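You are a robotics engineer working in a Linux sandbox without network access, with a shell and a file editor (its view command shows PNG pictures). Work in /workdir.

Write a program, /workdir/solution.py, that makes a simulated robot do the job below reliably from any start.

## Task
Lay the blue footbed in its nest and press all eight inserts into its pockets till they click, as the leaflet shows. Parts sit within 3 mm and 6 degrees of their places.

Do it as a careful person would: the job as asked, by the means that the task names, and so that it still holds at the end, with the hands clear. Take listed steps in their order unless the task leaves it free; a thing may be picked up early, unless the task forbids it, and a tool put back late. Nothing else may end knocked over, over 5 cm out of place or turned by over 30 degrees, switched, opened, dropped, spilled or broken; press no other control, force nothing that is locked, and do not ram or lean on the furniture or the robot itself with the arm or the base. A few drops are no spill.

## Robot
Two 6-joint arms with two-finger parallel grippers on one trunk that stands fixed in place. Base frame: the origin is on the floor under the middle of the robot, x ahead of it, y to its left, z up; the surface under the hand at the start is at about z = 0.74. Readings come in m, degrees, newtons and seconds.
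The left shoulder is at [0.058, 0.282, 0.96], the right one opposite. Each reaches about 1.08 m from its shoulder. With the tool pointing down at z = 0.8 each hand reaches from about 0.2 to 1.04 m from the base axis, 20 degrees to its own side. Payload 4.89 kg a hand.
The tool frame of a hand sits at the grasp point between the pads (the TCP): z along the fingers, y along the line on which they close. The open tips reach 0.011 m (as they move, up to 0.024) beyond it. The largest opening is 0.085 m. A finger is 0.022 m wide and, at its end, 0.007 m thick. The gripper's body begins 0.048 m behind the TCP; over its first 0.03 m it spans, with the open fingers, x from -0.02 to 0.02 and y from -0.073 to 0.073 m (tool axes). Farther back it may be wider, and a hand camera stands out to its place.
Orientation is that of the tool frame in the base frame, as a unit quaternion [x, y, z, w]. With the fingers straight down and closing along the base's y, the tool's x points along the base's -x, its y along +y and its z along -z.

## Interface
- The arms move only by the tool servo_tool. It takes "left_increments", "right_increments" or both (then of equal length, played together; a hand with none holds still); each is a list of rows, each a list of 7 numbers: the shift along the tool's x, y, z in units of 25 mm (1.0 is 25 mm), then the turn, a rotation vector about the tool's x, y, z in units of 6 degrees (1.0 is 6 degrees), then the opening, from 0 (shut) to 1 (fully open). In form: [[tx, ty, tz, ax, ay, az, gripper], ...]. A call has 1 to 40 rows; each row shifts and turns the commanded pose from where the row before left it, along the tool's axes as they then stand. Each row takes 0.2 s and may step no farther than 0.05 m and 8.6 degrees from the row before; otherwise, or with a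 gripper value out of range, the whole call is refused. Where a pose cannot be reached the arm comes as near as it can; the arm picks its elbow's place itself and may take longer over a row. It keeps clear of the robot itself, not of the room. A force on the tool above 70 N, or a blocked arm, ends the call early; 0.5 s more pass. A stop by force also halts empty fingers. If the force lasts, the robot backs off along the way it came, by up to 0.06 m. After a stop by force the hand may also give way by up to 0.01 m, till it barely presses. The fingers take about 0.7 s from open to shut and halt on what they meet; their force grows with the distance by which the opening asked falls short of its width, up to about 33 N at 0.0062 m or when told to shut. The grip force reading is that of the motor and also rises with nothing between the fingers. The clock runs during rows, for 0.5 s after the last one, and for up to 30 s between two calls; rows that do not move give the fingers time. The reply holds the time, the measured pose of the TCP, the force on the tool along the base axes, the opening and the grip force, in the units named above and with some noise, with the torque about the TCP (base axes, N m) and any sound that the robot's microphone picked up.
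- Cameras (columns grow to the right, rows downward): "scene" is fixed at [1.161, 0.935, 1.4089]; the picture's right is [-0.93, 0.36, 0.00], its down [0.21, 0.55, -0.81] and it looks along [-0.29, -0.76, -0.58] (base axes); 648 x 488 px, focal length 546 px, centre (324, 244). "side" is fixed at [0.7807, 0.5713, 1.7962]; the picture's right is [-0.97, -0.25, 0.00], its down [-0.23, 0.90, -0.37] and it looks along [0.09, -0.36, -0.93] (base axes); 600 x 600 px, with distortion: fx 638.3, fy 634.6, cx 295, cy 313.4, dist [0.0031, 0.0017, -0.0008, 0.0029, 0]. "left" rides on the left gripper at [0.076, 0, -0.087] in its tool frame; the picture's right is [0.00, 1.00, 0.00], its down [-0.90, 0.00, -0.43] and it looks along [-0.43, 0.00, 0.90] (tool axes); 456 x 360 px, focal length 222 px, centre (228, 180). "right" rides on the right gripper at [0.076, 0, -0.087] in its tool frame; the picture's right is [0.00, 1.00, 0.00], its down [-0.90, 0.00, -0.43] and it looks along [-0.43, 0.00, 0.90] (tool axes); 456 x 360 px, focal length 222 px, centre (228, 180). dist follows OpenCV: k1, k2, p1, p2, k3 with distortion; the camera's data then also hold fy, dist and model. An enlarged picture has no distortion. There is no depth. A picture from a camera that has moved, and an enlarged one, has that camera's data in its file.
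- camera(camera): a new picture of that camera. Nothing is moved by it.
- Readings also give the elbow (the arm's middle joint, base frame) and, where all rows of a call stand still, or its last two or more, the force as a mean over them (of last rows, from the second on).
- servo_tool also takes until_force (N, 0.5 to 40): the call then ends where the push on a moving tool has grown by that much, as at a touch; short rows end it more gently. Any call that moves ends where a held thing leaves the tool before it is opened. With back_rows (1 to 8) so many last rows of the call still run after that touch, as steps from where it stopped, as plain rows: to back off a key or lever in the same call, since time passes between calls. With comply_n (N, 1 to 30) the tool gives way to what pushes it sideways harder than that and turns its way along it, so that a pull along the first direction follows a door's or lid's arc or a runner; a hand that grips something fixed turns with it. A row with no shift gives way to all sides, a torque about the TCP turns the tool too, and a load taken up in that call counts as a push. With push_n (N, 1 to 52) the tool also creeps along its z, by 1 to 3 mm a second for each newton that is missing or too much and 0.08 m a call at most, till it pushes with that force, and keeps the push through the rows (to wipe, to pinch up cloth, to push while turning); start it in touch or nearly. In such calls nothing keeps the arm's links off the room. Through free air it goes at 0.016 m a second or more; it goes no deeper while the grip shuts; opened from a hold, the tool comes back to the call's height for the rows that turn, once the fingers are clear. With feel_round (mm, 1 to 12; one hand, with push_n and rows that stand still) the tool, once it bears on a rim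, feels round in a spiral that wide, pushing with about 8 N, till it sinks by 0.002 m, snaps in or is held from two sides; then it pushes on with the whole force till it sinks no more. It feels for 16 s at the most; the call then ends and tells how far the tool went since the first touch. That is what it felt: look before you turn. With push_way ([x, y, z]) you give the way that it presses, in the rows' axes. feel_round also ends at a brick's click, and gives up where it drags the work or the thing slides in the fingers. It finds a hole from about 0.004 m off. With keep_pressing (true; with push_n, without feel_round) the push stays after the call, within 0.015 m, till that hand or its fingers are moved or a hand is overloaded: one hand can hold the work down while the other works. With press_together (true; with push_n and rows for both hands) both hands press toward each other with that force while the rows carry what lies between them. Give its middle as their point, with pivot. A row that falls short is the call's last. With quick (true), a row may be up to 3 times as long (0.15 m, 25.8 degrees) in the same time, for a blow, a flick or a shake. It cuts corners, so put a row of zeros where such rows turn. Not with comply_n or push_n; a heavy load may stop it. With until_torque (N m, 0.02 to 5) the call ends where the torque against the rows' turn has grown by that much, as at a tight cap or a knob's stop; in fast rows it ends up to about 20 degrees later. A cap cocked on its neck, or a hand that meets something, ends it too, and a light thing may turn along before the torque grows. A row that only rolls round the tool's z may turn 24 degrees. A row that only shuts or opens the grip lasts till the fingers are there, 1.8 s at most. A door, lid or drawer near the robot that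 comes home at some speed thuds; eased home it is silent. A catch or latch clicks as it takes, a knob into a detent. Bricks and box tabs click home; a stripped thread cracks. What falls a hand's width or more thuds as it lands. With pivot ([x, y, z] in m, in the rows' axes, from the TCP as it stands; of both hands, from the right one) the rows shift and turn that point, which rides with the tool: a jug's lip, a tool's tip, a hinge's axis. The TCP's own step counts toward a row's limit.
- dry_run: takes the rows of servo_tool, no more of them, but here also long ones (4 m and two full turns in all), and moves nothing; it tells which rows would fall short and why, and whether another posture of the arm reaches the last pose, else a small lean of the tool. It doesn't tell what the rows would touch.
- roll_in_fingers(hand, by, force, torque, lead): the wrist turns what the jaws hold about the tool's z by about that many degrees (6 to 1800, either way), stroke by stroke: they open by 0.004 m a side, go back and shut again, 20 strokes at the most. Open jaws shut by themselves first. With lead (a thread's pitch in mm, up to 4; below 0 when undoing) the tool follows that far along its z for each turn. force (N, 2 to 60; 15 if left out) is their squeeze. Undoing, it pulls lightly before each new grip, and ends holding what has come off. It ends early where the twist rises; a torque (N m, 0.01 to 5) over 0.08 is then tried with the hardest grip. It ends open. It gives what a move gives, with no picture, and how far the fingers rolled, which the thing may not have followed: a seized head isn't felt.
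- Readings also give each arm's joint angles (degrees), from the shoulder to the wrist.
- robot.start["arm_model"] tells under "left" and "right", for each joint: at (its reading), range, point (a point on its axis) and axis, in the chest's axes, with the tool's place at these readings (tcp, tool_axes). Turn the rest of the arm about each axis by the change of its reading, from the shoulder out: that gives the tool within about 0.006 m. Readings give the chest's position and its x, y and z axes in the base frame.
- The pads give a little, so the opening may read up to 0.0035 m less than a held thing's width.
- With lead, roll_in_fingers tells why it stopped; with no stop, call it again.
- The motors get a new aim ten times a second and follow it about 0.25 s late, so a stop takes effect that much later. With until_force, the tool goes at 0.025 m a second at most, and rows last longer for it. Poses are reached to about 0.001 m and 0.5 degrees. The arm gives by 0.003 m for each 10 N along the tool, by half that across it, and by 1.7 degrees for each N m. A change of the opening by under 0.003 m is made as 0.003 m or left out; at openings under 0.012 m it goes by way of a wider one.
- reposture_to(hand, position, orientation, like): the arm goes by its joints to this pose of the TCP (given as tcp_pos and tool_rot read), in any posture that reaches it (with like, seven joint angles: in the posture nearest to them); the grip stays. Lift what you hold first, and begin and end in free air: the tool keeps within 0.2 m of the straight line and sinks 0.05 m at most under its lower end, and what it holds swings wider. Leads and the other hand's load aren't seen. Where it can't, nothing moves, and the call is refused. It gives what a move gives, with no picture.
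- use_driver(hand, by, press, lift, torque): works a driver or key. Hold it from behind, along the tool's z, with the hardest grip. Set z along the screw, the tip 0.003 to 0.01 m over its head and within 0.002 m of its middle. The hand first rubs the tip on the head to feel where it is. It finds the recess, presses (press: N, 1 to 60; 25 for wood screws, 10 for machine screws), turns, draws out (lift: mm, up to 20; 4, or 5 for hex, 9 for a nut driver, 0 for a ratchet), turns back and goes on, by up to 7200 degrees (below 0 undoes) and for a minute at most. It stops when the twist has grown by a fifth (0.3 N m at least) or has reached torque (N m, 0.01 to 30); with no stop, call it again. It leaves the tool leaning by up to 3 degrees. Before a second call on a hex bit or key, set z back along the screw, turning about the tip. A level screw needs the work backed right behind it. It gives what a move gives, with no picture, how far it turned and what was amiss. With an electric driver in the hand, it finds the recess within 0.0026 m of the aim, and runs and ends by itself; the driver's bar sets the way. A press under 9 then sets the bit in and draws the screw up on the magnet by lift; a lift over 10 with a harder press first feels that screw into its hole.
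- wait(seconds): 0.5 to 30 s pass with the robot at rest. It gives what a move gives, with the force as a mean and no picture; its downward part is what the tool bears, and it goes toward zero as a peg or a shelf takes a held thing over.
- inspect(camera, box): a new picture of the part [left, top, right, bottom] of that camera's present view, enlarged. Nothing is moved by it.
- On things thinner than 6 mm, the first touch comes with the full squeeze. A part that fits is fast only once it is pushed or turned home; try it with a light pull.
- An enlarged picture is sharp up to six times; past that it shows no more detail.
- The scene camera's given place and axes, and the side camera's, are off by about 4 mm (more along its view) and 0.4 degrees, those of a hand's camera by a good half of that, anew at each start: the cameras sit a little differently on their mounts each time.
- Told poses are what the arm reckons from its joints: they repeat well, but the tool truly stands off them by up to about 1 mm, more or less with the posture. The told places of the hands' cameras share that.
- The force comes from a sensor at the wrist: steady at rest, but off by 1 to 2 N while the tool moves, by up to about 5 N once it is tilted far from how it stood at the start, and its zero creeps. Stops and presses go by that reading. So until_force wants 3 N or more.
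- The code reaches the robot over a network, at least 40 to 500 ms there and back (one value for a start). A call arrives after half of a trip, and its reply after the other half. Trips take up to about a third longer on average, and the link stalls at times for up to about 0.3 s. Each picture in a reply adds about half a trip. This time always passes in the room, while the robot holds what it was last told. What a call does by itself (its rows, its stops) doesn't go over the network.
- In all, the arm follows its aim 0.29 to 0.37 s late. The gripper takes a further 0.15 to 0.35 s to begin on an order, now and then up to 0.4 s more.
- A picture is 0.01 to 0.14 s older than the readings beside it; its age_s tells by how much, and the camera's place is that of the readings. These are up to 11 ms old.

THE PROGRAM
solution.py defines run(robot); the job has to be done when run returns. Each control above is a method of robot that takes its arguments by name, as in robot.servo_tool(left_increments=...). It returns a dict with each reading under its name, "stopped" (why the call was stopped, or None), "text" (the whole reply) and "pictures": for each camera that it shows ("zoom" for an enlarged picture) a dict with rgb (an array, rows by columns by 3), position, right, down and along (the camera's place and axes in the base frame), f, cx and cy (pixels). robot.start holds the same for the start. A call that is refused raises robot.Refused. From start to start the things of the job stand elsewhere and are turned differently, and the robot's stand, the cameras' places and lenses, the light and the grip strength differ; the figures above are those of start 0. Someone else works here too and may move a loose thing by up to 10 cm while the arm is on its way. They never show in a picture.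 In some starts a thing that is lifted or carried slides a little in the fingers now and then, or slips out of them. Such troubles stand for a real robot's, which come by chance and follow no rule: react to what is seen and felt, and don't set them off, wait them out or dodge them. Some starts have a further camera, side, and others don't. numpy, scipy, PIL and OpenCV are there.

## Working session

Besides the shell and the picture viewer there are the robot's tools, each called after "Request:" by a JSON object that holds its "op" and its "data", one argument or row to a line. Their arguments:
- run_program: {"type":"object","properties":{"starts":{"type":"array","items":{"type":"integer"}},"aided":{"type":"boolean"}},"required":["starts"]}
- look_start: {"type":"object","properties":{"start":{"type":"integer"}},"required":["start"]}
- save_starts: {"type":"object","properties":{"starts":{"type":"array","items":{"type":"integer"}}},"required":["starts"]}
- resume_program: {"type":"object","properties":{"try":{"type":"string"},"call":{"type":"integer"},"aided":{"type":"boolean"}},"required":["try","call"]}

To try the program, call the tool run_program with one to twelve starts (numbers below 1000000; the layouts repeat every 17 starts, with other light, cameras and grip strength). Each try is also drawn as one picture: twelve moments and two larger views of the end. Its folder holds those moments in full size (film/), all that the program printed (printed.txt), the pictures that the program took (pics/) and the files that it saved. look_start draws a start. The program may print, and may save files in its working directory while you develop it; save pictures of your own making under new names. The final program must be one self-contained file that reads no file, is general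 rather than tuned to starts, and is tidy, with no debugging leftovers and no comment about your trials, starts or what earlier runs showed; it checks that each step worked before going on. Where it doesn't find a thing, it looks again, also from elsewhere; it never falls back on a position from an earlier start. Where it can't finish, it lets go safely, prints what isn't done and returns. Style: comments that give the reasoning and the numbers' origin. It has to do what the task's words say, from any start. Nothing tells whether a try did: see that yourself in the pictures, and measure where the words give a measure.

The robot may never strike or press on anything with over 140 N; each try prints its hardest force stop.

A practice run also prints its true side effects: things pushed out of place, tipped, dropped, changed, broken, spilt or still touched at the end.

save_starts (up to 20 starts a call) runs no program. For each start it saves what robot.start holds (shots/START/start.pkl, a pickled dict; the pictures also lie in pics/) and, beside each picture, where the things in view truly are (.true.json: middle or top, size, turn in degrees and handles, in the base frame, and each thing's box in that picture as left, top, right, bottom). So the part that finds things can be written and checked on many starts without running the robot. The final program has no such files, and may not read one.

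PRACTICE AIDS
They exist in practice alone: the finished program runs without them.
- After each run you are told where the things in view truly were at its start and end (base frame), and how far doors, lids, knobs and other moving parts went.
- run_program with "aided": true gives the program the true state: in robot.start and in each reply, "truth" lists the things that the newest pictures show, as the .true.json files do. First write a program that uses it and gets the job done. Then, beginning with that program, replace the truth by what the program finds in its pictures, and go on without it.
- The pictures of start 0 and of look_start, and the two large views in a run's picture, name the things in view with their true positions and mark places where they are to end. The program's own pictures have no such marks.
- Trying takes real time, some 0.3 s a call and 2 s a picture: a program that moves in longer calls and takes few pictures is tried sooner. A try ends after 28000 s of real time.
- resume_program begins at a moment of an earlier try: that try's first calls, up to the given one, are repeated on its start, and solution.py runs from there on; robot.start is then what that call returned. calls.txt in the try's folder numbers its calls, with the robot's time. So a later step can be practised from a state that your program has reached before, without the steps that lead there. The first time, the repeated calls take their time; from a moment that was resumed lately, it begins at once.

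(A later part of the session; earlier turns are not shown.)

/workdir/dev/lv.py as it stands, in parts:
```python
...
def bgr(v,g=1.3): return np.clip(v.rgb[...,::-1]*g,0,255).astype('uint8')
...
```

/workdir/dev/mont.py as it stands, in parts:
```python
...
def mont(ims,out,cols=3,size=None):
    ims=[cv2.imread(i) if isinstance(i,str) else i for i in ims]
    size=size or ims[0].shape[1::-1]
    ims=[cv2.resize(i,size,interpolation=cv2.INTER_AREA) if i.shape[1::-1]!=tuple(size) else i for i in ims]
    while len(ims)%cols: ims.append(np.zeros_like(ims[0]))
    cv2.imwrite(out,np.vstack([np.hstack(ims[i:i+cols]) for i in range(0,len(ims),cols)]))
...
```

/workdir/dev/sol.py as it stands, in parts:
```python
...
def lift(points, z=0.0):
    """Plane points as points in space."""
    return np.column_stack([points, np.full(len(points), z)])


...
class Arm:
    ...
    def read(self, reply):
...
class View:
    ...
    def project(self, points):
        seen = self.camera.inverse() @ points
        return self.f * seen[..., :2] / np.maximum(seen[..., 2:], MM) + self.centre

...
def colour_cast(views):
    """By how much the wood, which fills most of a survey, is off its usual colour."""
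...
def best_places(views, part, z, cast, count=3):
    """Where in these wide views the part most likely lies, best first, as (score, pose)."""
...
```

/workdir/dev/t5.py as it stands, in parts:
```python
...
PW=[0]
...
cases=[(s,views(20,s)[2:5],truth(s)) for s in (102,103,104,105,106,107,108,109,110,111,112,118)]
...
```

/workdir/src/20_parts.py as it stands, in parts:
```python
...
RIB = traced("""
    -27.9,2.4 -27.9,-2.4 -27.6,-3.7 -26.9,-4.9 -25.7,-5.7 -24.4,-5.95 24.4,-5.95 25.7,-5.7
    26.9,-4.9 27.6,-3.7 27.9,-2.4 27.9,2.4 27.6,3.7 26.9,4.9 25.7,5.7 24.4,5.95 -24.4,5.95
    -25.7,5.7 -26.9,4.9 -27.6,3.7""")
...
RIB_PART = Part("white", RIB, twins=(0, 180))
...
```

```bash
cd /workdir; cat src/80_job.py
```

```text
# --------------------------------------------------------------------------------------- job
TABLE = 0.74    # as told; the height that is worked with is felt on the nest
# Hand poses from which the camera covers the table; 1.06 m is over the leaflet's top edge.
SURVEYS = [
    [Pose([0.62, 0.12, 1.08], pointing_down(0, -8)), Pose([0.80, 0.05, 1.06], pointing_down(0)),
     Pose([0.88, 0.38, 1.06], pointing_down(0, 10))],
    [Pose([0.85, 0.55, 1.06], pointing_down(-40, 10)), Pose([0.65, 0.35, 1.06], pointing_down(-40)),
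     Pose([0.60, 0.00, 1.06], pointing_down(-40))],
]
OUTLOOK = Pose([0.70, 0.12, 1.08], pointing_down(-10, 35))  # shows what stands at the table's far side
PARKED = [0.36, -0.36, 1.08]    # the right hand, out of the left one's way and view
# Heights over the table on which things lie flat.
FOOTBED_LEVELS = [0, BOARD.thick, NEST_PLATE.thick, FOOTBED_BOARD.thick]
INSERT_LEVELS = [0, BOARD.thick, NEST_PLATE.thick, NEST_PLATE.thick + FOOTBED.thick - POCKET_DEPTH,
                 NEST_PLATE.thick + FOOTBED.thick]
LIKELY = 0.85   # search score: a perfect match gets 2, its edges or its colour alone at most 1
ROUNDS = 14     # allowed for each step; bringing a part nearer or turning it over takes one


def misfit(pose, home, part):
    """How far a part is from its home: sideways and up (m), in yaw and in tilt (degrees)."""
    off = home.inverse() @ pose
    yaw = min(abs(wrap(off.yaw - twin)) for twin in part.twins) if part.twins else 0.0
    return np.hypot(*off.t[:2]), off.t[2], yaw, off.tilt


def resting(part, pose, z):
    """The pose, raised or lowered so that the part's lowest point is at the height z."""
    return pose.raised(z - (pose @ part.corners)[:, 2].min())


class Job:
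    def __init__(self, robot):
        self.robot = robot
        self.arm = Arm(robot, "left")
        self.eye = Eye(self.arm)
        self.room = Room(self.arm, TABLE)
        self.hand = Hand(self.arm, self.eye, self.room)
        self.prepared = False
        self.nest = None        # the pose of its plate, while that is known
        self.bed = None         # the footbed's pose, while it is known to lie in the nest
        self.seated = []        # the slots that are done
        self.clicked = set()    # the slots whose inserts were heard to snap
        self.stubborn = None    # the slot that has just been pressed in vain
        self.upended = None     # a rib that isn't right side up: where it lies, which way its top faces
        self.doubts = 0         # looks in a row that haven't found the footbed in its nest
        self.views = []         # the latest survey
        self.cast = np.zeros(2)
        self.last_seen = {}     # by part
        self.shunned = []       # holds that have failed, as (part, tool pose)
        self.setbacks = 0

    # Finding things

    def survey(self, poses):
        self.arm.jaws, self.views = FULLY_OPEN, []
        for pose in poses:
            self.hand.travel(pose)
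            self.views.append(self.eye.wide())
        self.cast = colour_cast(self.views)

    def loose(self, views, part, z=None):
        """Likely places of the part in these views, other than where it is already seated."""
        z = z or self.room.table + {FOOTBED: 0.02, NEST_MARK: 0.012}.get(part, 0.014)
        floor = 0.5 if part is NEST_MARK else LIKELY    # the mark has no colour of its own
        known = [self.bed @ slot.place for slot in self.seated if slot.part is part and self.bed]
        found = []
        for score, pose in best_places(views, part, z, self.cast, 4):
            if score > floor and all(np.linalg.norm((pose.t - other.t)[:2]) > 0.012 for other in known + found):
                found.append(pose)
        return found

    def leads(self, part):
        """Places worth a closer look: where it was last, then what old and new surveys show."""
        if part in self.last_seen:
            yield self.last_seen[part].t
        for poses in [None] + SURVEYS:
            if poses:
                self.survey(poses)
            yield from [pose.t for pose in self.loose(self.views, part)[:3]]

    def locate(self, part):
        """Finds a part and measures it from two sides. Returns its shape as it lies, its pose, and the views."""
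        distance = 0.2 if part.radius < 0.1 else 0.27
        side = (0, 25, -25)[self.setbacks % 3]  # new sides after each setback
        for lead in self.leads(part):
            self.hand.look_from(lead, distance, side - 28)
            around = self.eye.wide()
            hits = self.loose([around], part, lead[2])
            if not hits:
                continue
            near = next((hit for hit in hits if np.linalg.norm((hit.t - lead)[:2]) < 0.02), hits[0])
            if np.linalg.norm((near.t - lead)[:2]) > 0.02:
                self.hand.look_from(near.t, distance, side - 28)
                around = self.eye.wide()
            views = [around if part is FOOTBED else self.hand.picture(part, near, 0.02)]
            self.hand.look_from(near.t, distance, side + 28)
            views.append(self.hand.picture(part, near, 0.02))
            guesses = [(part, part.all_edges)]
            if part is RIB_PART:
                guesses.append((RIB_ON_SIDE, RIB_ON_SIDE.all_edges))
            if self.over(FOOTBED, near):
                guesses.append((part, part.edges))  # a pocket hides the foot
            shape, edges, pose, share = max(((*guess, *exact_pose(*guess, views, near.t, self.cast))
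                                             for guess in guesses), key=share_of)
            if share > 0.55 and self.stands_out(pose):
                self.last_seen[part] = pose = self.levelled(shape, edges, pose, share, views)
                self.note_inserts([around], shape, pose)
                return shape, pose, views
        raise Setback("it can't be found")

    def over(self, base, pose):
        """Whether the pose is over the footbed in its nest, or over the nest's plate."""
        return self.bed is not None and base.covers(self.bed.inverse() @ pose.t)

    def stands_out(self, pose):
        """Empty pockets and the nest's rim look like inserts, too, but nothing stands on them."""
        lowest = (NEST_PLATE.thick + FOOTBED.thick + 1.5 * MM if self.over(FOOTBED, pose)
                  else NEST_PLATE.thick + 6 * MM if self.over(NEST_PLATE, pose) else 5 * MM)
        return lowest < pose.t[2] - self.room.table < 0.05

    def levelled(self, part, edges, pose, share, views):
        """Most parts lie flat on something of known height; two views tell it only to a millimetre."""
        most_tilt, levels = (2, FOOTBED_LEVELS) if part is FOOTBED else (6, INSERT_LEVELS)
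        if pose.tilt < most_tilt:
            flat, agrees = fit(edges, Pose.flat(pose.t, pose.yaw), within(1, 1, 0.01, 1), views, 2 * MM)
            if agrees > share - 0.1:
                top = min(self.room.table + part.thick + np.array(levels), key=lambda z: abs(z - flat.t[2]))
                return flat.at_height(top) if abs(top - flat.t[2]) < 2.5 * MM else flat
        return pose

    def find_mark(self):
        """The pose of the mark on the nest."""
        for lead in self.leads(NEST_MARK):
            self.hand.look_from(lead, 0.25, 0)
            view = self.eye.wide()
            covers = [self.last_seen[FOOTBED] @ FOOTBED.corners] if FOOTBED in self.last_seen else []
            stiffness = within(10, 0.3 if self.prepared else 5, 0.2, 4)
            marks = [fit(NEST_MARK.edges, pose, stiffness, [view], 8 * MM, covers)
                     for pose in self.loose([view], NEST_MARK)]
            mark, share = max(marks, key=share_of, default=(None, 0))
            if share > 0.65:
                return Pose.flat(mark.t, mark.yaw)
        raise Setback("the nest can't be found")

    # Keeping track of what stands where

    def note_inserts(self, views, wanted=None, at=None, name="inserts"):
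        """Enters the loose inserts as obstacles; wide views place them to about 2 mm."""
        self.room.solids[name] = solids = []
        for part in {slot.part for slot in SLOTS if slot not in self.seated}:
            count = sum(slot.part is part and slot not in self.seated for slot in SLOTS)
            for pose in self.loose(views, part)[:count]:
                if not wanted or not wanted.covers(at.inverse() @ pose.t):
                    solids.append(Solid(part, pose.raised(3 * MM), 2 * MM))

    def note_bed(self, pose):
        """Seated inserts are entered 1 mm low: a finger that sets a neighbour may come down on them."""
        self.bed = pose
        FOOTBED.fill(self.seated)
        self.room.solids["footbed"] = [] if pose is None else (
            [Solid(FOOTBED, pose)] + [Solid(slot.part, pose @ slot.place.raised(-MM)) for slot in self.seated])

    def note_nest(self, pose):
        self.nest = self.last_seen[NEST_MARK] = pose
        self.room.solids["nest"] = [Solid(NEST_PLATE, pose)] + [Solid(PIN, pose @ pin) for pin in PIN_PLACES]
        self.room.ground = np.vstack([self.room.ground, pose @ NEST_PLATE.corners])

    def note_surroundings(self, outlook):
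        """Enters the leaflet, the inserts' board, the mat and the crumpled cloth."""
        room = self.room
        leaflet, share = find_leaflet([outlook] + self.views, room.table)
        if share < 0.4:
            raise Setback("the leaflet, which the hand has to keep clear of, can't be found")
        room.solids["leaflet"] = [Solid(LEAFLET, leaflet)]
        room.table_yaw = leaflet.yaw    # it stands along the table's far side
        room.ground = find_patch(self.views, "mat", room.table, self.cast)
        cloth = find_patch(self.views, "yellow", room.table + 0.02, self.cast)
        if len(cloth):
            middle = cloth.mean(0)
            heap = Part("yellow", resample((cloth - middle)[:, :2], 5 * MM), thick=0.06)
            room.solids["cloth"] = [Solid(heap, Pose(middle).at_height(room.table + heap.thick))]
        boards = [fit(BOARD.edges, pose, within(10, 0.5, 0.1, 4), self.views, 8 * MM)
                  for _, pose in best_places(self.views, BOARD, room.table + BOARD.thick, self.cast)[:6]]
        board, share = max(boards, key=share_of)
        if share > 0.5:
            board = Pose.flat([*board.t[:2], room.table + BOARD.thick], board.yaw)
            room.solids["board"] = [Solid(BOARD, board)]
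            room.ground = np.vstack([room.ground, board @ BOARD.corners])

    def free_places(self, part, pose, count, suits=lambda place: True):
        self.note_inserts(self.views, name="inserts in the survey")
        places = ((cost, place) for cost, place in self.room.free_places(part, pose) if suits(place))
        places = list(itertools.islice(places, count))
        del self.room.solids["inserts in the survey"]
        return places

    def plan(self, part, pose, grips, goals):
        return self.room.plan(pose, grips, goals, [tool for other, tool in self.shunned if other is part])

    def take(self, part, pose, plan):
        """The hold counts as failed until the part has been let go where it should be."""
        if not plan:
            raise Setback("there is no way to take it")
        self.shunned.append((part, pose @ plan.hold))
        self.hand.take(part, pose, plan)

    def bring(self, part, shape, pose, plan):
        self.take(shape, pose, plan)
        self.last_seen[part] = self.hand.set_down(plan.goal)
        self.shunned.pop()

    # Getting ready

    def prepare(self):
        """Surveys the table, feels its height on the nest, and calibrates the camera there."""
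        hand, eye = self.hand, self.eye
        eye.mount, self.arm.jaws = Pose(), FULLY_OPEN
        hand.travel(OUTLOOK.shifted([0, (0, 0.15, -0.1)[self.setbacks % 3], 0]))
        outlook = eye.wide()
        self.survey(SURVEYS[self.setbacks % 2])
        self.note_surroundings(outlook)
        mark = self.find_mark()
        height = hand.touch(mark @ [[x, 0.005, 0] for x in (0, -0.04, 0.04, -0.08, 0.08)])
        views, self.arm.jaws = [], FULLY_OPEN
        for yaw in (80, 0, -80):
            hand.travel(hand.within_bounds(Pose(mark.t + 0.05 * direction(yaw) + 0.1 * UP, pointing_down(yaw))))
            views.append(eye.wide())
        mark = eye.calibrate(views, NEST_MARK.edges, mark.at_height(height) @ MARK_PLACE)
        if min(fit(NEST_MARK.edges, mark, within(0.1, 0.1, 0.05, 0.05), [view], MM)[1] for view in views) < 0.6:
            raise Setback("the views of the nest don't agree")
        self.room.table = height - NEST_PLATE.thick
        for view in [outlook] + self.views:
            view.camera = view.told @ eye.mount
        self.note_surroundings(outlook)
        self.note_nest(mark @ MARK_PLACE.inverse())
        self.prepared = True

    # The footbed

    def lay_footbed(self):
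        """One round of it: finds it in the nest, or lays it there, or brings it nearer."""
        room = self.room
        _, pose, views = self.locate(FOOTBED)
        self.doubts = 0 if self.lies_in_nest(pose, views) else self.doubts + 1
        if not self.doubts:
            return
        if self.seated and self.doubts < 4:     # squeezing it would pop the inserts out
            raise Setback("it doesn't seem to lie in its nest")
        if self.nest is None:
            self.note_nest(self.find_mark().at_height(room.table + NEST_PLATE.thick))
        if "footbed's board" not in room.solids:
            room.solids["footbed's board"] = [Solid(FOOTBED_BOARD, pose.raised(-FOOTBED.thick))]
            room.ground = np.vstack([room.ground, pose @ FOOTBED.corners])

        def by_waist(place, most_lean):
            plan = room.plan(place, GRIPS[FOOTBED], [(0, self.nest @ BED_PLACE)])
            return plan if plan and plan.hold.tilt < most_lean else None

        plan = by_waist(pose, 18)
        if plan:
            self.hand.take(FOOTBED, pose, plan)
            self.last_seen[FOOTBED] = self.set_in_nest()
        else:
            places = self.free_places(FOOTBED, pose, 30, lambda place: by_waist(place, 10))
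            self.bring(FOOTBED, FOOTBED, pose, self.plan(FOOTBED, pose, GRIPS[FOOTBED] + RIM_GRIPS, places))

    def lies_in_nest(self, pose, views):
        """Whether the plate shows all round the footbed, which lies flat on it between the pins."""
        under = Pose.flat([*pose.t[:2], self.room.table + NEST_PLATE.thick], pose.yaw)
        nest, share = fit(NEST_PLATE.edges, under, within(3, 0.3, 0.1, 2), views, 4 * MM, [pose @ FOOTBED.corners])
        side, up, yaw, tilt = misfit(pose, nest @ BED_PLACE, FOOTBED)
        if share < 0.5 or side > 2.5 * MM or abs(up) > 1.7 * MM or yaw > 1.5 or tilt > 1.2:
            return False
        self.note_nest(under)
        self.note_bed(under @ BED_PLACE)
        return True

    def set_in_nest(self):
        """Sets the held footbed between the pins and lets go. Returns where it then lies.

        It hides the nest from straight above, so the last look is from 8 cm to the side.
        """
        hand = self.hand
        for _ in range(3):
            tools = [hand.aloft(hand.tool_for(self.nest @ Pose([0, y, 0.02]))) for y in (0.08, -0.08)]
            hand.travel(min(tools, key=lambda tool: np.linalg.norm(tool.t - self.arm.pose.t)
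                            + (not self.room.allows(tool))))
            view = self.eye.wide()
            mark, share = fit(NEST_MARK.edges, self.nest @ MARK_PLACE, within(3, 0.2, 0.1, 1), [view],
                              4 * MM, [hand.measure_load(view)])
            if share < 0.6:
                self.nest = None
                raise Setback("the nest is no longer where it was")
            home = mark @ MARK_PLACE.inverse() @ BED_PLACE
            hand.travel(hand.tool_for(home))
            hand.measure_load(self.eye.wide())
            if hand.lower(home.raised(-MM)) < 3.5 * MM:     # the pins are 11 mm high
                break
        return hand.let_go()

    def measure_bed(self, view, cover):
        """Takes the footbed's place from the view that shows the insert, so that its errors cancel."""
        pose, share = fit(FOOTBED.all_edges, self.bed, within(2, 0.01, 0.01, 0.5), [view], 3 * MM, [cover])
        if share < 0.5:
            raise Setback("the footbed is no longer where it was")
        self.note_bed(pose)

    # The inserts

    def insert(self, slot):
        """One round of it: sets it and presses it home, or else lays it so that this can be done."""
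        part = slot.part
        shape, pose, _ = self.locate(part)
        top = self.top_of(shape, pose)
        stubborn, self.stubborn = self.stubborn, None
        upright = top[2] > 0
        if upright:
            for other in SLOTS:
                if other.part is part and other not in (*self.seated, stubborn) and self.in_pocket(other, pose):
                    return self.press(other)
            plan = self.plan(part, pose, GRIPS[part], self.entries(slot))
            if plan:
                self.take(part, pose, plan)
                self.clicked.discard(slot)
                if not self.in_pocket(slot, self.enter(slot, self.bed.inverse() @ plan.goal)):
                    raise Setback("it lies beside its pocket")
                self.shunned.pop()
                return self.press(slot)
        places = self.free_places(shape, pose, 60)
        plan = not upright and self.plan(shape, pose, GRIPS[shape], self.rolls(shape, places, top))
        grips = GRIPS[shape] + (POCKET_GRIPS[shape] if self.over(FOOTBED, pose) else [])
        self.bring(part, shape, pose, plan or self.plan(shape, pose, grips, places))
        laid = self.last_seen[part]
        self.upended = None if upright else (laid.t, laid.R @ top)

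    def top_of(self, shape, pose):
        """Which way the insert's top faces, in the frame of its pose.

        A rib looks the same on both faces, but clicks only right side up. Unless better is known,
        one that lies flat counts as right, and one on its side as having rolled off the board.
        """
        way = UP
        if self.upended and shape.colour == "white" and np.linalg.norm(pose.t - self.upended[0]) < 0.025:
            way = self.upended[1]
        elif shape is RIB_ON_SIDE and "board" in self.room.solids:
            way = self.room.solids["board"][0].side_toward(pose.t)
        axis = np.array([0.0, 1.0, 0.0]) if shape is RIB_ON_SIDE else UP
        return axis if way @ pose.R @ axis >= 0 else -axis

    def rolls(self, shape, places, top):
        """Goals that turn a rib's top a quarter turn upward: taken with the hand leaning one way,
        it is put down with the hand leaning the other way, past its tipping point of 37 or 53 degrees."""
        return [(cost + gap / 2, resting(shape, place @ Pose(R=turn([roll, 0, 0])), self.room.table + gap * MM))
                for cost, place in places for roll in (-64, 64) if roll * top[1] >= 0 for gap in (2, 4, 6)]

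    def tipped(self, slot, pose, degrees, depth=0.0):
        """The pose, tipped so that the hand leans outward, at that depth in the pocket."""
        across = direction(heading(pose.t - self.arm.base) - 90)
        return resting(slot.part, Pose(pose.t, turn(degrees * across) @ pose.R), self.bed.t[2] + slot.rim - depth)

    def entries(self, slot):
        """Poses in which the insert may be let go, with their costs.

        Best is level and 1 mm into the pocket or more. For a far pocket it may be tipped
        outward with the hand, and next to seated inserts it may have to drop from the rim.
        """
        home = self.bed @ slot.place
        return [(2 * tip + 6 * (1 - depth), self.tipped(slot, home @ Pose(R=turn(yaw * UP)), tip, depth * MM))
                for yaw in slot.part.twins or range(0, 360, 15) for tip in (0, 3, 6) for depth in (1, 0)]

    def enter(self, slot, place):
        """Sets the held insert into its pocket and lets go. Returns where it then lies.

        `place` is the planned pose in the footbed's frame. Where the insert lands on the rim,
        it is tried again a little to each side, along the pads, where the camera is least sure.
        """
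        arm, hand, part = self.arm, self.hand, slot.part
        for aside in (0, 0.7 * MM, -0.7 * MM, 0):
            hand.travel(hand.tool_for(self.bed @ place))
            view = self.eye.close((self.bed @ place).t + 0.008 * UP, 0.055)
            self.measure_bed(view, hand.measure_load(view))
            goal = (self.bed @ place).shifted(aside * arm.aim.R[:, 0])
            rims = [self.tipped(slot, goal, tip) for tip in (0, 2, 4)]
            rim = next((rim for rim in rims if arm.reaches(hand.tool_for(rim))), rims[-1])
            # As deep as the fingers allow, but short of the snap.
            fingers = hand.tool_for(rim) @ hand_points(arm.jaws, hand.grip.loose)
            depth = np.clip(self.room.gap(fingers) - 0.5 * MM, MM, slot.rim + 3.5 * MM)
            sunk = depth - hand.lower(rim.raised(-depth))
            if sunk < -3 * MM:
                raise Setback("it can't be brought down to its pocket")
            if sunk > min(0.7 * MM, depth - 0.6 * MM):
                break
        pose = self.last_seen[part] = hand.let_go()
        view = hand.picture(part, pose, 0.025)
        # It has dropped to its snap, or else it has stayed where it was let go.
        pose, share = max((fit(part.edges, prior, within(1.5, 1, 4, 3 if part.twins else 0.01), [view], 3 * MM)
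                           for prior in (pose.at_height((self.bed @ slot.place).t[2] + SNAP), pose)),
                          key=share_of)
        if share < 0.5:
            raise Setback("it isn't where it was let go")
        self.measure_bed(view, pose @ part.corners)
        return pose

    def in_pocket(self, slot, pose):
        side, up, yaw, tilt = misfit(pose, self.bed @ slot.place, slot.part)
        return side < 2.5 * MM and up < POCKET_DEPTH + 2 * MM and yaw < 5 and tilt < 15

    def press(self, slot):
        """Presses on the insert's middle with the fingertips, harder each time, until it snaps."""
        arm, home = self.arm, self.bed @ slot.place
        arm.jaws = 0.024 if slot.part is RING_PART else 0.0     # the ring is pressed on both sides
        roll = arm.posture(arm.aim)[1]
        tool = min((fingertips_on(home.t, yaw, lean, arm.jaws) for yaw in range(0, 360, 15) for lean in range(0, 17, 2)),
                   key=lambda tool: self.room.trouble(tool, arm.jaws) + tool.tilt / 4
                   + abs(arm.posture(tool)[1] - roll) / 200)
        self.hand.travel(tool)
        self.hand.move(tool.raised(0.012))
        for force in (18, 32):
            arm.feel(tool.raised(-0.012), force)
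            if arm.heard("snap", "click"):
                self.clicked.add(slot)
                break
        proud = arm.pose.t[2] - tool.t[2]
        self.hand.move(self.hand.aloft(tool))
        if slot not in self.clicked:
            self.stubborn = slot
            if slot.part is RIB_PART and proud < SNAP / 2:  # it went down with nothing to snap past
                self.upended = home.t, -UP
            raise Setback("it didn't click")
        if abs(proud) > 1.25 * SNAP:
            raise Setback("it isn't down in its pocket")
        self.upended = None
        self.seated.append(slot)
        self.last_seen.pop(slot.part, None)
        # After the last insert the footbed is looked at once more.
        self.note_bed(self.bed if len(self.seated) < len(SLOTS) else None)

    # The whole

    def clear_hand(self):
        """Puts back what the hand still holds after a setback, and rises."""
        hand, arm = self.hand, self.arm
        if hand.part:
            part = RIB_PART if hand.part is RIB_ON_SIDE else hand.part
            self.last_seen[part] = hand.set_down(hand.origin) if arm.gripping else arm.pose @ hand.held
            hand.part = None
        hand.move(hand.aloft(arm.aim))

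    def next_step(self):
        if self.arm.heard("pop"):   # an insert has come loose, so all are pressed again
            self.seated.clear()
            self.note_bed(None)
        if not self.prepared:
            return "find the nest", self.prepare
        if self.bed is None:
            return "lay the footbed in its nest", self.lay_footbed
        for slot in SLOTS:
            if slot not in self.seated:
                return f"press in the {slot.name}", functools.partial(self.insert, slot)
        return None, None

    def work(self):
        """Does the steps in their order. Returns the step at which it had to give up, or None."""
        rounds, tidy = collections.Counter(), True
        while True:
            name, step = self.next_step()
            if step is None or rounds[name] == ROUNDS:
                return name
            rounds[name] += 1
            try:
                if not tidy:
                    self.clear_hand()
                tidy = False
                step()
                tidy = True
            except (Setback, self.robot.Refused) as setback:
                print(f"To {name}: {setback}.")
                self.setbacks += 1
                self.arm.aim = self.arm.pose
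                self.note_bed(None)     # it may have been moved, so it is looked at again
            if self.bed:
                rounds["lay the footbed in its nest"] = 0

    def withdraw(self):
        try:
            self.clear_hand()
            self.hand.travel(SURVEYS[0][0])
        except (Setback, self.robot.Refused) as setback:
            print(f"To withdraw the hand: {setback}.")


def run(robot):
    right = Arm(robot, "right")
    right.line(Pose(PARKED, right.pose.R), step=0.045)
    job = Job(robot)
    undone = job.work()
    job.withdraw()
    missing = ", ".join(slot.name for slot in SLOTS if slot not in job.seated)
    print(f"Could not {undone}. Inserts not pressed in: {missing or 'none'}." if undone
          else "The footbed lies in its nest with all eight inserts clicked home.")
```

```bash
cd /workdir; cat dev/trace.py dev/drop.py dev/ed.py dev/lv.py dev/sum.py dev/t5.py; ls runs | tail -20
```

```text
# ---- dev tracing
import pickle, time, traceback
LOG=[]; OUT=open('trace.txt','w'); STATE={}
def say(*a):
    arm=STATE.get('arm'); print('[%d v%d]'%(STATE.get('calls',0),len(LOG)),*a,file=OUT,flush=True)
def P(p): return '(%.1f %.1f %.1f y%.1f t%.1f)'%(*(p.t*1e3),p.yaw,p.tilt) if p is not None else 'None'
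def D(a,b):
    s,r=a.offset_from(b); return 'd(%.2f %.2f %.2f | %.1f %.1f %.1f)'%(*(s*1e3),*r)
def wrapm(cls,name,after=None,before=None):
    f=getattr(cls,name)
    def g(self,*a,**k):
        b=before(self,*a,**k) if before else None
        r=f(self,*a,**k)
        if after: after(self,r,b,*a,**k)
        return r
    setattr(cls,name,g)
wrapm(Eye,'as_view',lambda s,v,b,*a: LOG.append(('v',{k:((x.t,x.R) if isinstance(x,Pose) else x) for k,x in v.__dict__.items() if k!='tone'})))
def _read(s,r,b,reply):
    STATE['reply']=reply
    for l in reply['text'].split('\n'):
        if l.startswith('heard') or (l.startswith('stopped') and 'as much as was asked' not in l) or not (l.startswith(('left','right','chest','time','stopped')) or reply['time']==0): say('   text:',l[:200])
wrapm(Arm,'read',_read)
def F(s): r=STATE['reply']; return 'F%s op %.1f gf %.1f'%(r['left_wrist_force'],s.opening*1e3,r['left_grip_force'])
wrapm(Arm,'feel',lambda s,r,b,goal,force=3: say('  feel',force,r,D(s.pose,goal),F(s)))
wrapm(Arm,'set_jaws',lambda s,r,b,o: say('  jaws %.1f'%(o*1e3),F(s),D(s.pose,s.aim)))
wrapm(Arm,'trust_reading',before=lambda s: say('  astray',D(s.pose,s.aim)) if np.linalg.norm(s.pose.t-s.aim.t)>.0013 or np.linalg.norm(s.pose.offset_from(s.aim)[1])>.7 else None)
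_fit=fit
def fit(*a,**k):
    r=_fit(*a,**k); STATE.setdefault('fits',[]).append(r)
    if a[0] is NEST_MARK.edges and r[1]>.3: say('  markfit',D(r[0],a[1]),'%.2f'%r[1])
    return r
def last(): return STATE['fits'][-1]
_ex=exact_pose
def exact_pose(part,edges,views,near,cast):
    r=_ex(part,edges,views,near,cast); say(' exact',part.colour,P(r[0]),'%.2f'%r[1]); return r
wrapm(Eye,'calibrate',lambda s,r,b,*a: say(' calibrated',P(r),D(s.mount,Pose())))
wrapm(Room,'plan',lambda s,r,b,pose,grips,goals,*a: say(' plan',len(goals),r and ('cost %.1f w %.1f bite %.1f'%(r.cost,r.grip.width*1e3,r.grip.bite*1e3),'take',P(pose@r.hold),'goal',P(r.goal))) if a or r is None and 0 else None)
wrapm(Hand,'take',lambda s,r,b,part,pose,plan: say(' took',D(last()[0],pose),'%.2f'%last()[1],F(s.arm)))
ML=[]
def _ml(s,r,b,v):
    ML.append(dict(v=len(LOG),part=[k for k,x in globals().items() if x is s.part][0],grip=((s.grip.place.t,s.grip.place.R),s.grip.width),before=(b[0].t,b[0].R),after=(s.held.t,s.held.R)))
    sh=[x[1] for x in STATE['fits'][b[1]:]]; say(' in hand',D(s.held,b[0]),np.round(sh,2),F(s.arm))
wrapm(Hand,'measure_load',_ml,lambda s,v:(s.held,len(STATE['fits'])))
wrapm(Job,'measure_bed',lambda s,r,b,*a: say(' bed',D(s.bed,b),'%.2f'%last()[1]),lambda s,*a:s.bed)
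wrapm(Job,'in_pocket',lambda s,r,b,slot,pose: say(' pocket',r,D(pose,s.bed@slot.place)) if np.linalg.norm(pose.t-(s.bed@slot.place).t)<.03 else None)
wrapm(Job,'next_step',lambda s,r,b: say('==',r[0],'t',STATE['reply']['time']))
wrapm(Job,'find_mark',lambda s,r,b: say(' mark',P(r)))
wrapm(Job,'note_surroundings',lambda s,r,b,o: say(' room',{k:[P(x.to_own.inverse()) for x in v][:1] for k,v in s.room.solids.items()},len(s.room.ground)))
_si=Setback.__init__
def _init(s,*a): _si(s,*a); say('!! SETBACK',*a)
Setback.__init__=_init
wrapm(Job,'levelled',lambda s,r,b,part,e,pose,share,v: say(' levelled',D(r,pose),'%.2f'%last()[1]) if r is not pose else say(' not level'))
wrapm(Job,'lies_in_nest',lambda s,r,b,pose,v: say(' in nest',r,D(last()[0]@BED_PLACE,pose),'%.2f'%last()[1]))
wrapm(Job,'top_of',lambda s,r,b,shape,pose: say(' top',r,np.round(pose.R@r,2)) if r[2]<1 else None)
_fl=find_leaflet
def find_leaflet(*a):
    r=_fl(*a); say(' leaflet %.2f'%r[1]); return r
_feel=Arm.feel
def feel(s,goal,force=3.0):
    STATE['pre']=s.pose.offset_from(s.aim)[0]*1e3; return _feel(s,goal,force)
Arm.feel=feel
wrapm(Hand,'lower',lambda s,r,b,g: say('  lowered short %.2f'%(r*1e3),'pre',np.round(STATE['pre'],2),'goal',P(g)))
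class Counting:
    def __init__(s,r): s.r=r
    def __getattr__(s,n):
        x=getattr(s.r,n)
        if n in('start','Refused'): return x
        def g(**k): STATE['calls']=STATE.get('calls',0)+1; return x(**k)
        return g
_run=run
def run(robot):
    try: _run(Counting(robot))
    finally: pickle.dump(LOG,open('log.pkl','wb')); pickle.dump(ML,open('ml.pkl','wb'))

_follow=Arm.follow; _take=Hand.take; DROP={'armed':False,'n':collections.Counter()}
def take(s,part,pose,plan):
    _take(s,part,pose,plan)
    if 'rng' not in DROP: DROP['rng']=np.random.default_rng(int(s.eye.lens[0]*1e4+pose.t[0]*1e7)%2**31)
    DROP['armed']=DROP['n'][part]<(3 if part is PLUG_PART else 2 if part is RIB_PART else 1) and DROP['rng'].random()<(.3 if part is FOOTBED else .8); DROP['part']=part
def follow(s,poses,**g):
    if not (DROP['armed'] and len(poses)>5 and not g): return _follow(s,poses,**g)
    DROP['armed']=False; DROP['n'][DROP['part']]+=1
    k=int(DROP['rng'].integers(0,min(len(poses),38)-2)); path=[s.aim]+poses[:k+3]
    steps=[a.inverse()@b for a,b in zip(path,path[1:])]
    rows=[[*st.t/.025,*turn_vector(st.R)/6,min(1,(s.jaws+(.016 if i>=k else 0))/FULLY_OPEN)] for i,st in enumerate(steps)]
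    s.read(s.robot.servo_tool(left_increments=np.array(rows).tolist())); s.aim=path[-1]; s.jaws=rows[-1][-1]*FULLY_OPEN
    t=s.robot.camera(camera='scene').get('truth'); t=t['things'] if isinstance(t,dict) else t
    x=min((x for x in t if x['name'] not in('cushion board','footbed nest') and (x['name']!='blue footbed' or DROP['part'] is FOOTBED) and {'red':'plug','orange':'ring','white':'rib'}.get(DROP['part'].colour,DROP['part'].colour) in x['name'] and 'cloth' not in x['name']),key=lambda x:np.linalg.norm(np.array(x['centre'])-s.pose.t),default={})
    say('DROPPED',x.get('name'),x.get('centre'),'tilt',x.get('tilt')); s.stopped='test drop'; return False
Hand.take=take; Arm.follow=follow
_work=Job.work
def work(s):
    import builtins; p=builtins.print
    builtins.print=lambda *a,**k: p(*a,**k) if k or 'test drop' not in str(a) else None
    return _work(s)
Job.work=work
def sub(path, old, new, count=1):
    path='/workdir/src/'+path if not path.startswith('/') else path
    s=open(path).read(); assert s.count(old)>=1,(path,old); assert count!=1 or s.count(old)==1,(path,old,s.count(old)); open(path,'w').write(s.replace(old,new))
def between(path,a,b,new):
    path='/workdir/src/'+path
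    s=open(path).read(); i=s.index(a); j=s.index(b,i+1) if b else len(s); open(path,'w').write(s[:i]+new+s[j:])
from logs import *
from mont import mont
import glob
def views(run,start): return [v for t,v in load(glob.glob(f'/workdir/runs/{run:03d}_start{start}/log.pkl')[0])]
def bgr(v,g=1.3): return np.clip(v.rgb[...,::-1]*g,0,255).astype('uint8')
def P(p): return '(%.1f %.1f %.1f y%.1f t%.1f)'%(*(p.t*1e3),p.yaw,p.tilt)
if __name__=='__main__':
    V=views(int(sys.argv[1]),int(sys.argv[2])); idx=[int(a)-1 for a in sys.argv[3:]]
    ims=[]
    for i in idx:
        im=bgr(V[i]).copy(); cv2.putText(im,'v%d'%(i+1),(4,16),0,.5,(0,255,255),1); ims.append(im)
    mont(ims,'/tmp/a.png',min(3,len(ims)),(456,360))
import sys,glob,re
run=int(sys.argv[1]); sts=sys.argv[2:]
for d in sorted(glob.glob(f'/workdir/runs/{run:03d}_start*'),key=lambda d:int(d.split('start')[1])):
    s=d.split('start')[1]
    if sts and s not in sts: continue
    T=open(d+'/trace.txt').read().split('\n'); out=[]
    for l in T:
        m=re.match(r'\[(\d+) v(\d+)\] +(.*)',l)
        if not m: continue
        c,v,t=m.groups()
        if t.startswith('=='): out.append('|'+(re.sub(r'.*(the) ','',t.split(' t ')[0])[:3] if 'None' not in t else 'END'+t.split(' t ')[1]))
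        elif t.startswith('!!'): out.append(f'!![{c} v{v}] {t[11:60]}')
        elif t.startswith('leaflet'): out.append('L'+t[8:])
        elif t.startswith('in nest True'): out.append('N'+t[-4:])
        elif t.startswith('lowered'): out.append('s%.1f'%float(t.split()[2]))
        elif t.startswith('pocket'): g=re.findall(r'-?[\d.]+',t); out.append('p(%.1f %.1f)'%((float(g[0])**2+float(g[1])**2)**.5,float(g[2])))
        elif t.startswith('feel 32'): out.append('F32')
    print(s,' '.join(out))
from lv import *
import json,sol
_init=TopView.__init__; MODE=[0]
def init(s,*a):
    _init(s,*a)
    if MODE[0]:
        light=s.rgb.min(2)*(s.colour['white']>.5); k=int(.03/s.cell)*2+1
        top=cv2.dilate(cv2.blur(light,(2,2)),np.ones((k,k)))
        s.colour['white']=s.colour['white']*np.minimum(s.rgb.min(2)/(top+1),1)**MODE[0]
TopView.__init__=init
PW=[0]
def stencil(self, part, yaw):
        band = max(2, int(5 * MM / self.cell))
        half = int(part.radius / self.cell) + band + 2
        spin = turn(yaw * UP)[:2, :2]
        inside = np.zeros((2 * half + 1,) * 2, np.uint8)
        loops = [np.int32(16 * (loop @ spin.T / self.cell + half)) for loop in (part.outline, *part.holes)]
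        cv2.fillPoly(inside, loops, 1, shift=4)
        around = cv2.dilate(inside, cv2.getStructuringElement(cv2.MORPH_ELLIPSE, (2 * band + 1,) * 2)) - inside
        w=np.hypot(*(np.indices(inside.shape)-half))**PW[0]; around=around*w
        stencil = np.zeros(inside.shape + (3,), np.float32)
        stencil[..., 0] = inside / inside.sum() - around / around.sum()
        column, row = np.int32(np.round(part.edges.points[:, :2] @ spin.T / self.cell + half)).T
        x, y = spin @ part.edges.normals[:, :2].T
        w=w[row,column]; w/=w.sum()
        np.add.at(stencil, (row, column), np.column_stack([0 * x, x * x - y * y, 2 * x * y]) *w[:,None])
        return stencil
TopView.stencil=stencil
def truth(s):
    out=[]
    for f in glob.glob(f'/workdir/shots/{s%17}/pics/*.true.json'):
        t=json.load(open(f)); t=t['things'] if isinstance(t,dict) else t
        out+=[tuple(x['centre']) for x in t if x['name']=='arch rib']
    return np.array(list(set(out)))
cases=[(s,views(20,s)[2:5],truth(s)) for s in (102,103,104,105,106,107,108,109,110,111,112,118)]
V=views(21,124); cases+=[('124',[V[i]],np.array([[.784,.174,0]])) for i in (170,171,172)]
V=views(21,125); cases+=[('125',[V[i]],np.array([[.822,.232,0]])) for i in (119,120,121)]
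for s,V,T in cases:
    o=[]
    for MODE[0],PW[0] in ((2,2),(2,4),(2,8),(0,4)):
        H=best_places(V,RIB_PART,.754,colour_cast(V),6)
        d=lambda p,t: np.linalg.norm(p.t[:2]-t[:2])
        tr=[max([sc for sc,p in H if d(p,t)<.022],default=0) for t in T]; fa=max([sc for sc,p in H if min(d(p,t) for t in list(T)+[np.array([.842,.222]),np.array([.884,.256])]*(type(s)==str))>.035],default=0)
        o.append('%s %.2f'%(np.round(tr,2),fa))
    print(s,' | '.join(o))
020_start105
020_start106
020_start107
020_start108
020_start109
020_start110
020_start111
020_start112
020_start118
021_start120
021_start121
021_start122
021_start123
021_start124
021_start125
021_start126
021_start130
022_start109
022_start110
022_start111
```

```bash
cd /workdir/dev; sed -i 's/((2,2),(2,4),(2,8),(0,4))/((0,0),(2,0),(2,2),(0,2))/' t5.py; time python3 t5.py; cat logs.py
```

```text
102 [1.55 1.45] 1.20 | [1.48 1.4 ] 1.26 | [1.45 1.33] 1.02 | [1.53 1.39] 1.17
103 [1.47 1.46] 1.37 | [1.44 1.41] 1.22 | [1.39 1.33] 1.12 | [1.49 1.39] 1.34
104 [1.49 1.45] 1.35 | [1.52 1.45] 1.24 | [1.47 1.4 ] 1.19 | [1.48 1.44] 1.38
105 [1.51 1.47] 1.41 | [1.46 1.43] 1.28 | [1.4  1.36] 1.23 | [1.48 1.41] 1.41
106 [1.42 1.24] 1.29 | [1.43 1.28] 1.21 | [1.38 1.18] 1.15 | [1.38 1.2 ] 1.31
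107 [1.35 1.46] 1.39 | [1.34 1.43] 1.28 | [1.25 1.35] 1.19 | [1.32 1.4 ] 1.32
108 [1.56 1.58] 1.36 | [1.5  1.58] 1.32 | [1.42 1.55] 1.28 | [1.5  1.59] 1.37
109 [1.39 1.46] 1.46 | [1.38 1.41] 1.32 | [1.3  1.35] 1.28 | [1.36 1.41] 1.42
110 [1.42 1.45] 1.17 | [1.35 1.35] 1.20 | [1.28 1.29] 1.04 | [1.39 1.37] 1.16
111 [1.49 1.56] 1.21 | [1.46 1.5 ] 1.26 | [1.42 1.45] 1.09 | [1.48 1.52] 1.17
112 [1.46 1.31] 1.36 | [1.54 1.28] 1.24 | [1.49 1.18] 1.14 | [1.49 1.2 ] 1.28
118 [1.45 1.23] 1.10 | [1.38 1.29] 1.16 | [1.32 1.19] 1.15 | [1.44 1.16] 1.11
124 [0.99] 1.18 | [1.1] 1.10 | [0.92] 0.83 | [0] 0.90
124 [0] 1.11 | [1.12] 1.16 | [0.95] 0.86 | [0] 0.83
124 [0.85] 1.22 | [1.09] 0.95 | [0.95] 0.76 | [0] 0.88
125 [0] 1.34 | [0] 1.34 | [0] 1.23 | [0] 1.27
125 [1.03] 1.34 | [1.12] 1.32 | [1.11] 1.20 | [0.82] 1.27
125 [0] 1.30 | [0] 1.30 | [0.72] 1.17 | [0] 1.19
import sys; sys.path.insert(0,'/workdir/dev')
from sol import *
import pickle
def load(path):
    out=[]
    for tag,d in pickle.load(open(path,'rb')):
        if 'rgb' not in d: out.append((tag,d)); continue
        v=View.__new__(View)
        for k,x in d.items(): setattr(v,k,Pose(*x) if isinstance(x,tuple) else x)
        v.tone=cv2.GaussianBlur(np.sqrt(v.rgb.astype(np.float32)+8),(0,0),0.8); out.append((tag,v))
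    return out
def draw(v,pts,k=2,gain=1.5,shown=None):
    im=cv2.resize(np.clip(v.rgb[...,::-1]*gain,0,255).astype('uint8'),None,fx=k,fy=k,interpolation=cv2.INTER_CUBIC)
    u=(v.project(pts)+.5)*k-.5
    for i,p in enumerate(u):
        if np.abs(p).max()<5000: cv2.circle(im,tuple(np.int32(p*16)),12,(255,255,255) if shown is None or shown[i] else (0,0,255),-1,cv2.LINE_AA,4)
    return im
def load8(s):
    L=pickle.load(open(f'/workdir/runs/008_start{s}/log.pkl','rb')); out=[]
    for l in L:
        if 'p' not in l: continue
        tool=Pose(l['p'],l['R']); c=tool.inverse()@told_camera(l); v=View(l,tool,l['opening'],c.t@c.R,Pose()); v.truth=l.get('truth'); out.append((l['tag'],v))
    return out,L[-1]['things']
KIND={'heel ring':0,'heel plug':1,'arch rib':2,'yellow ball cushion':4,'green ball cushion':5,'pink toe cushion':6,'purple toe cushion':7}
np.set_printoptions(suppress=True,precision=2,linewidth=160)
real	0m57.412s
user	0m53.293s
sys	0m3.978s
```

```bash
cd /workdir/dev; cat > t6.py <<'E'
exec(open('t5.py').read().split('for s,V,T in cases:')[0])
MODE[0]=PW[0]=2
ims=[]
for s,V,T in [cases[i] for i in (3,6,7,15)]:
    cast=colour_cast(V)
    for v in V:
        im=bgr(v).copy()
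        for sc,p in best_places([v],RIB_PART,.754,cast,5):
            u=v.project(p@lift(RIB)); cv2.polylines(im,[np.int32(u)],True,(0,0,255),1); cv2.putText(im,'%.2f'%sc,tuple(np.int32(u.min(0))),0,.4,(0,255,255),1)
        ims.append(im)
mont(ims,'/tmp/a.png',3,(456,360))
E
python3 t6.py
```

```text
(no output)
```

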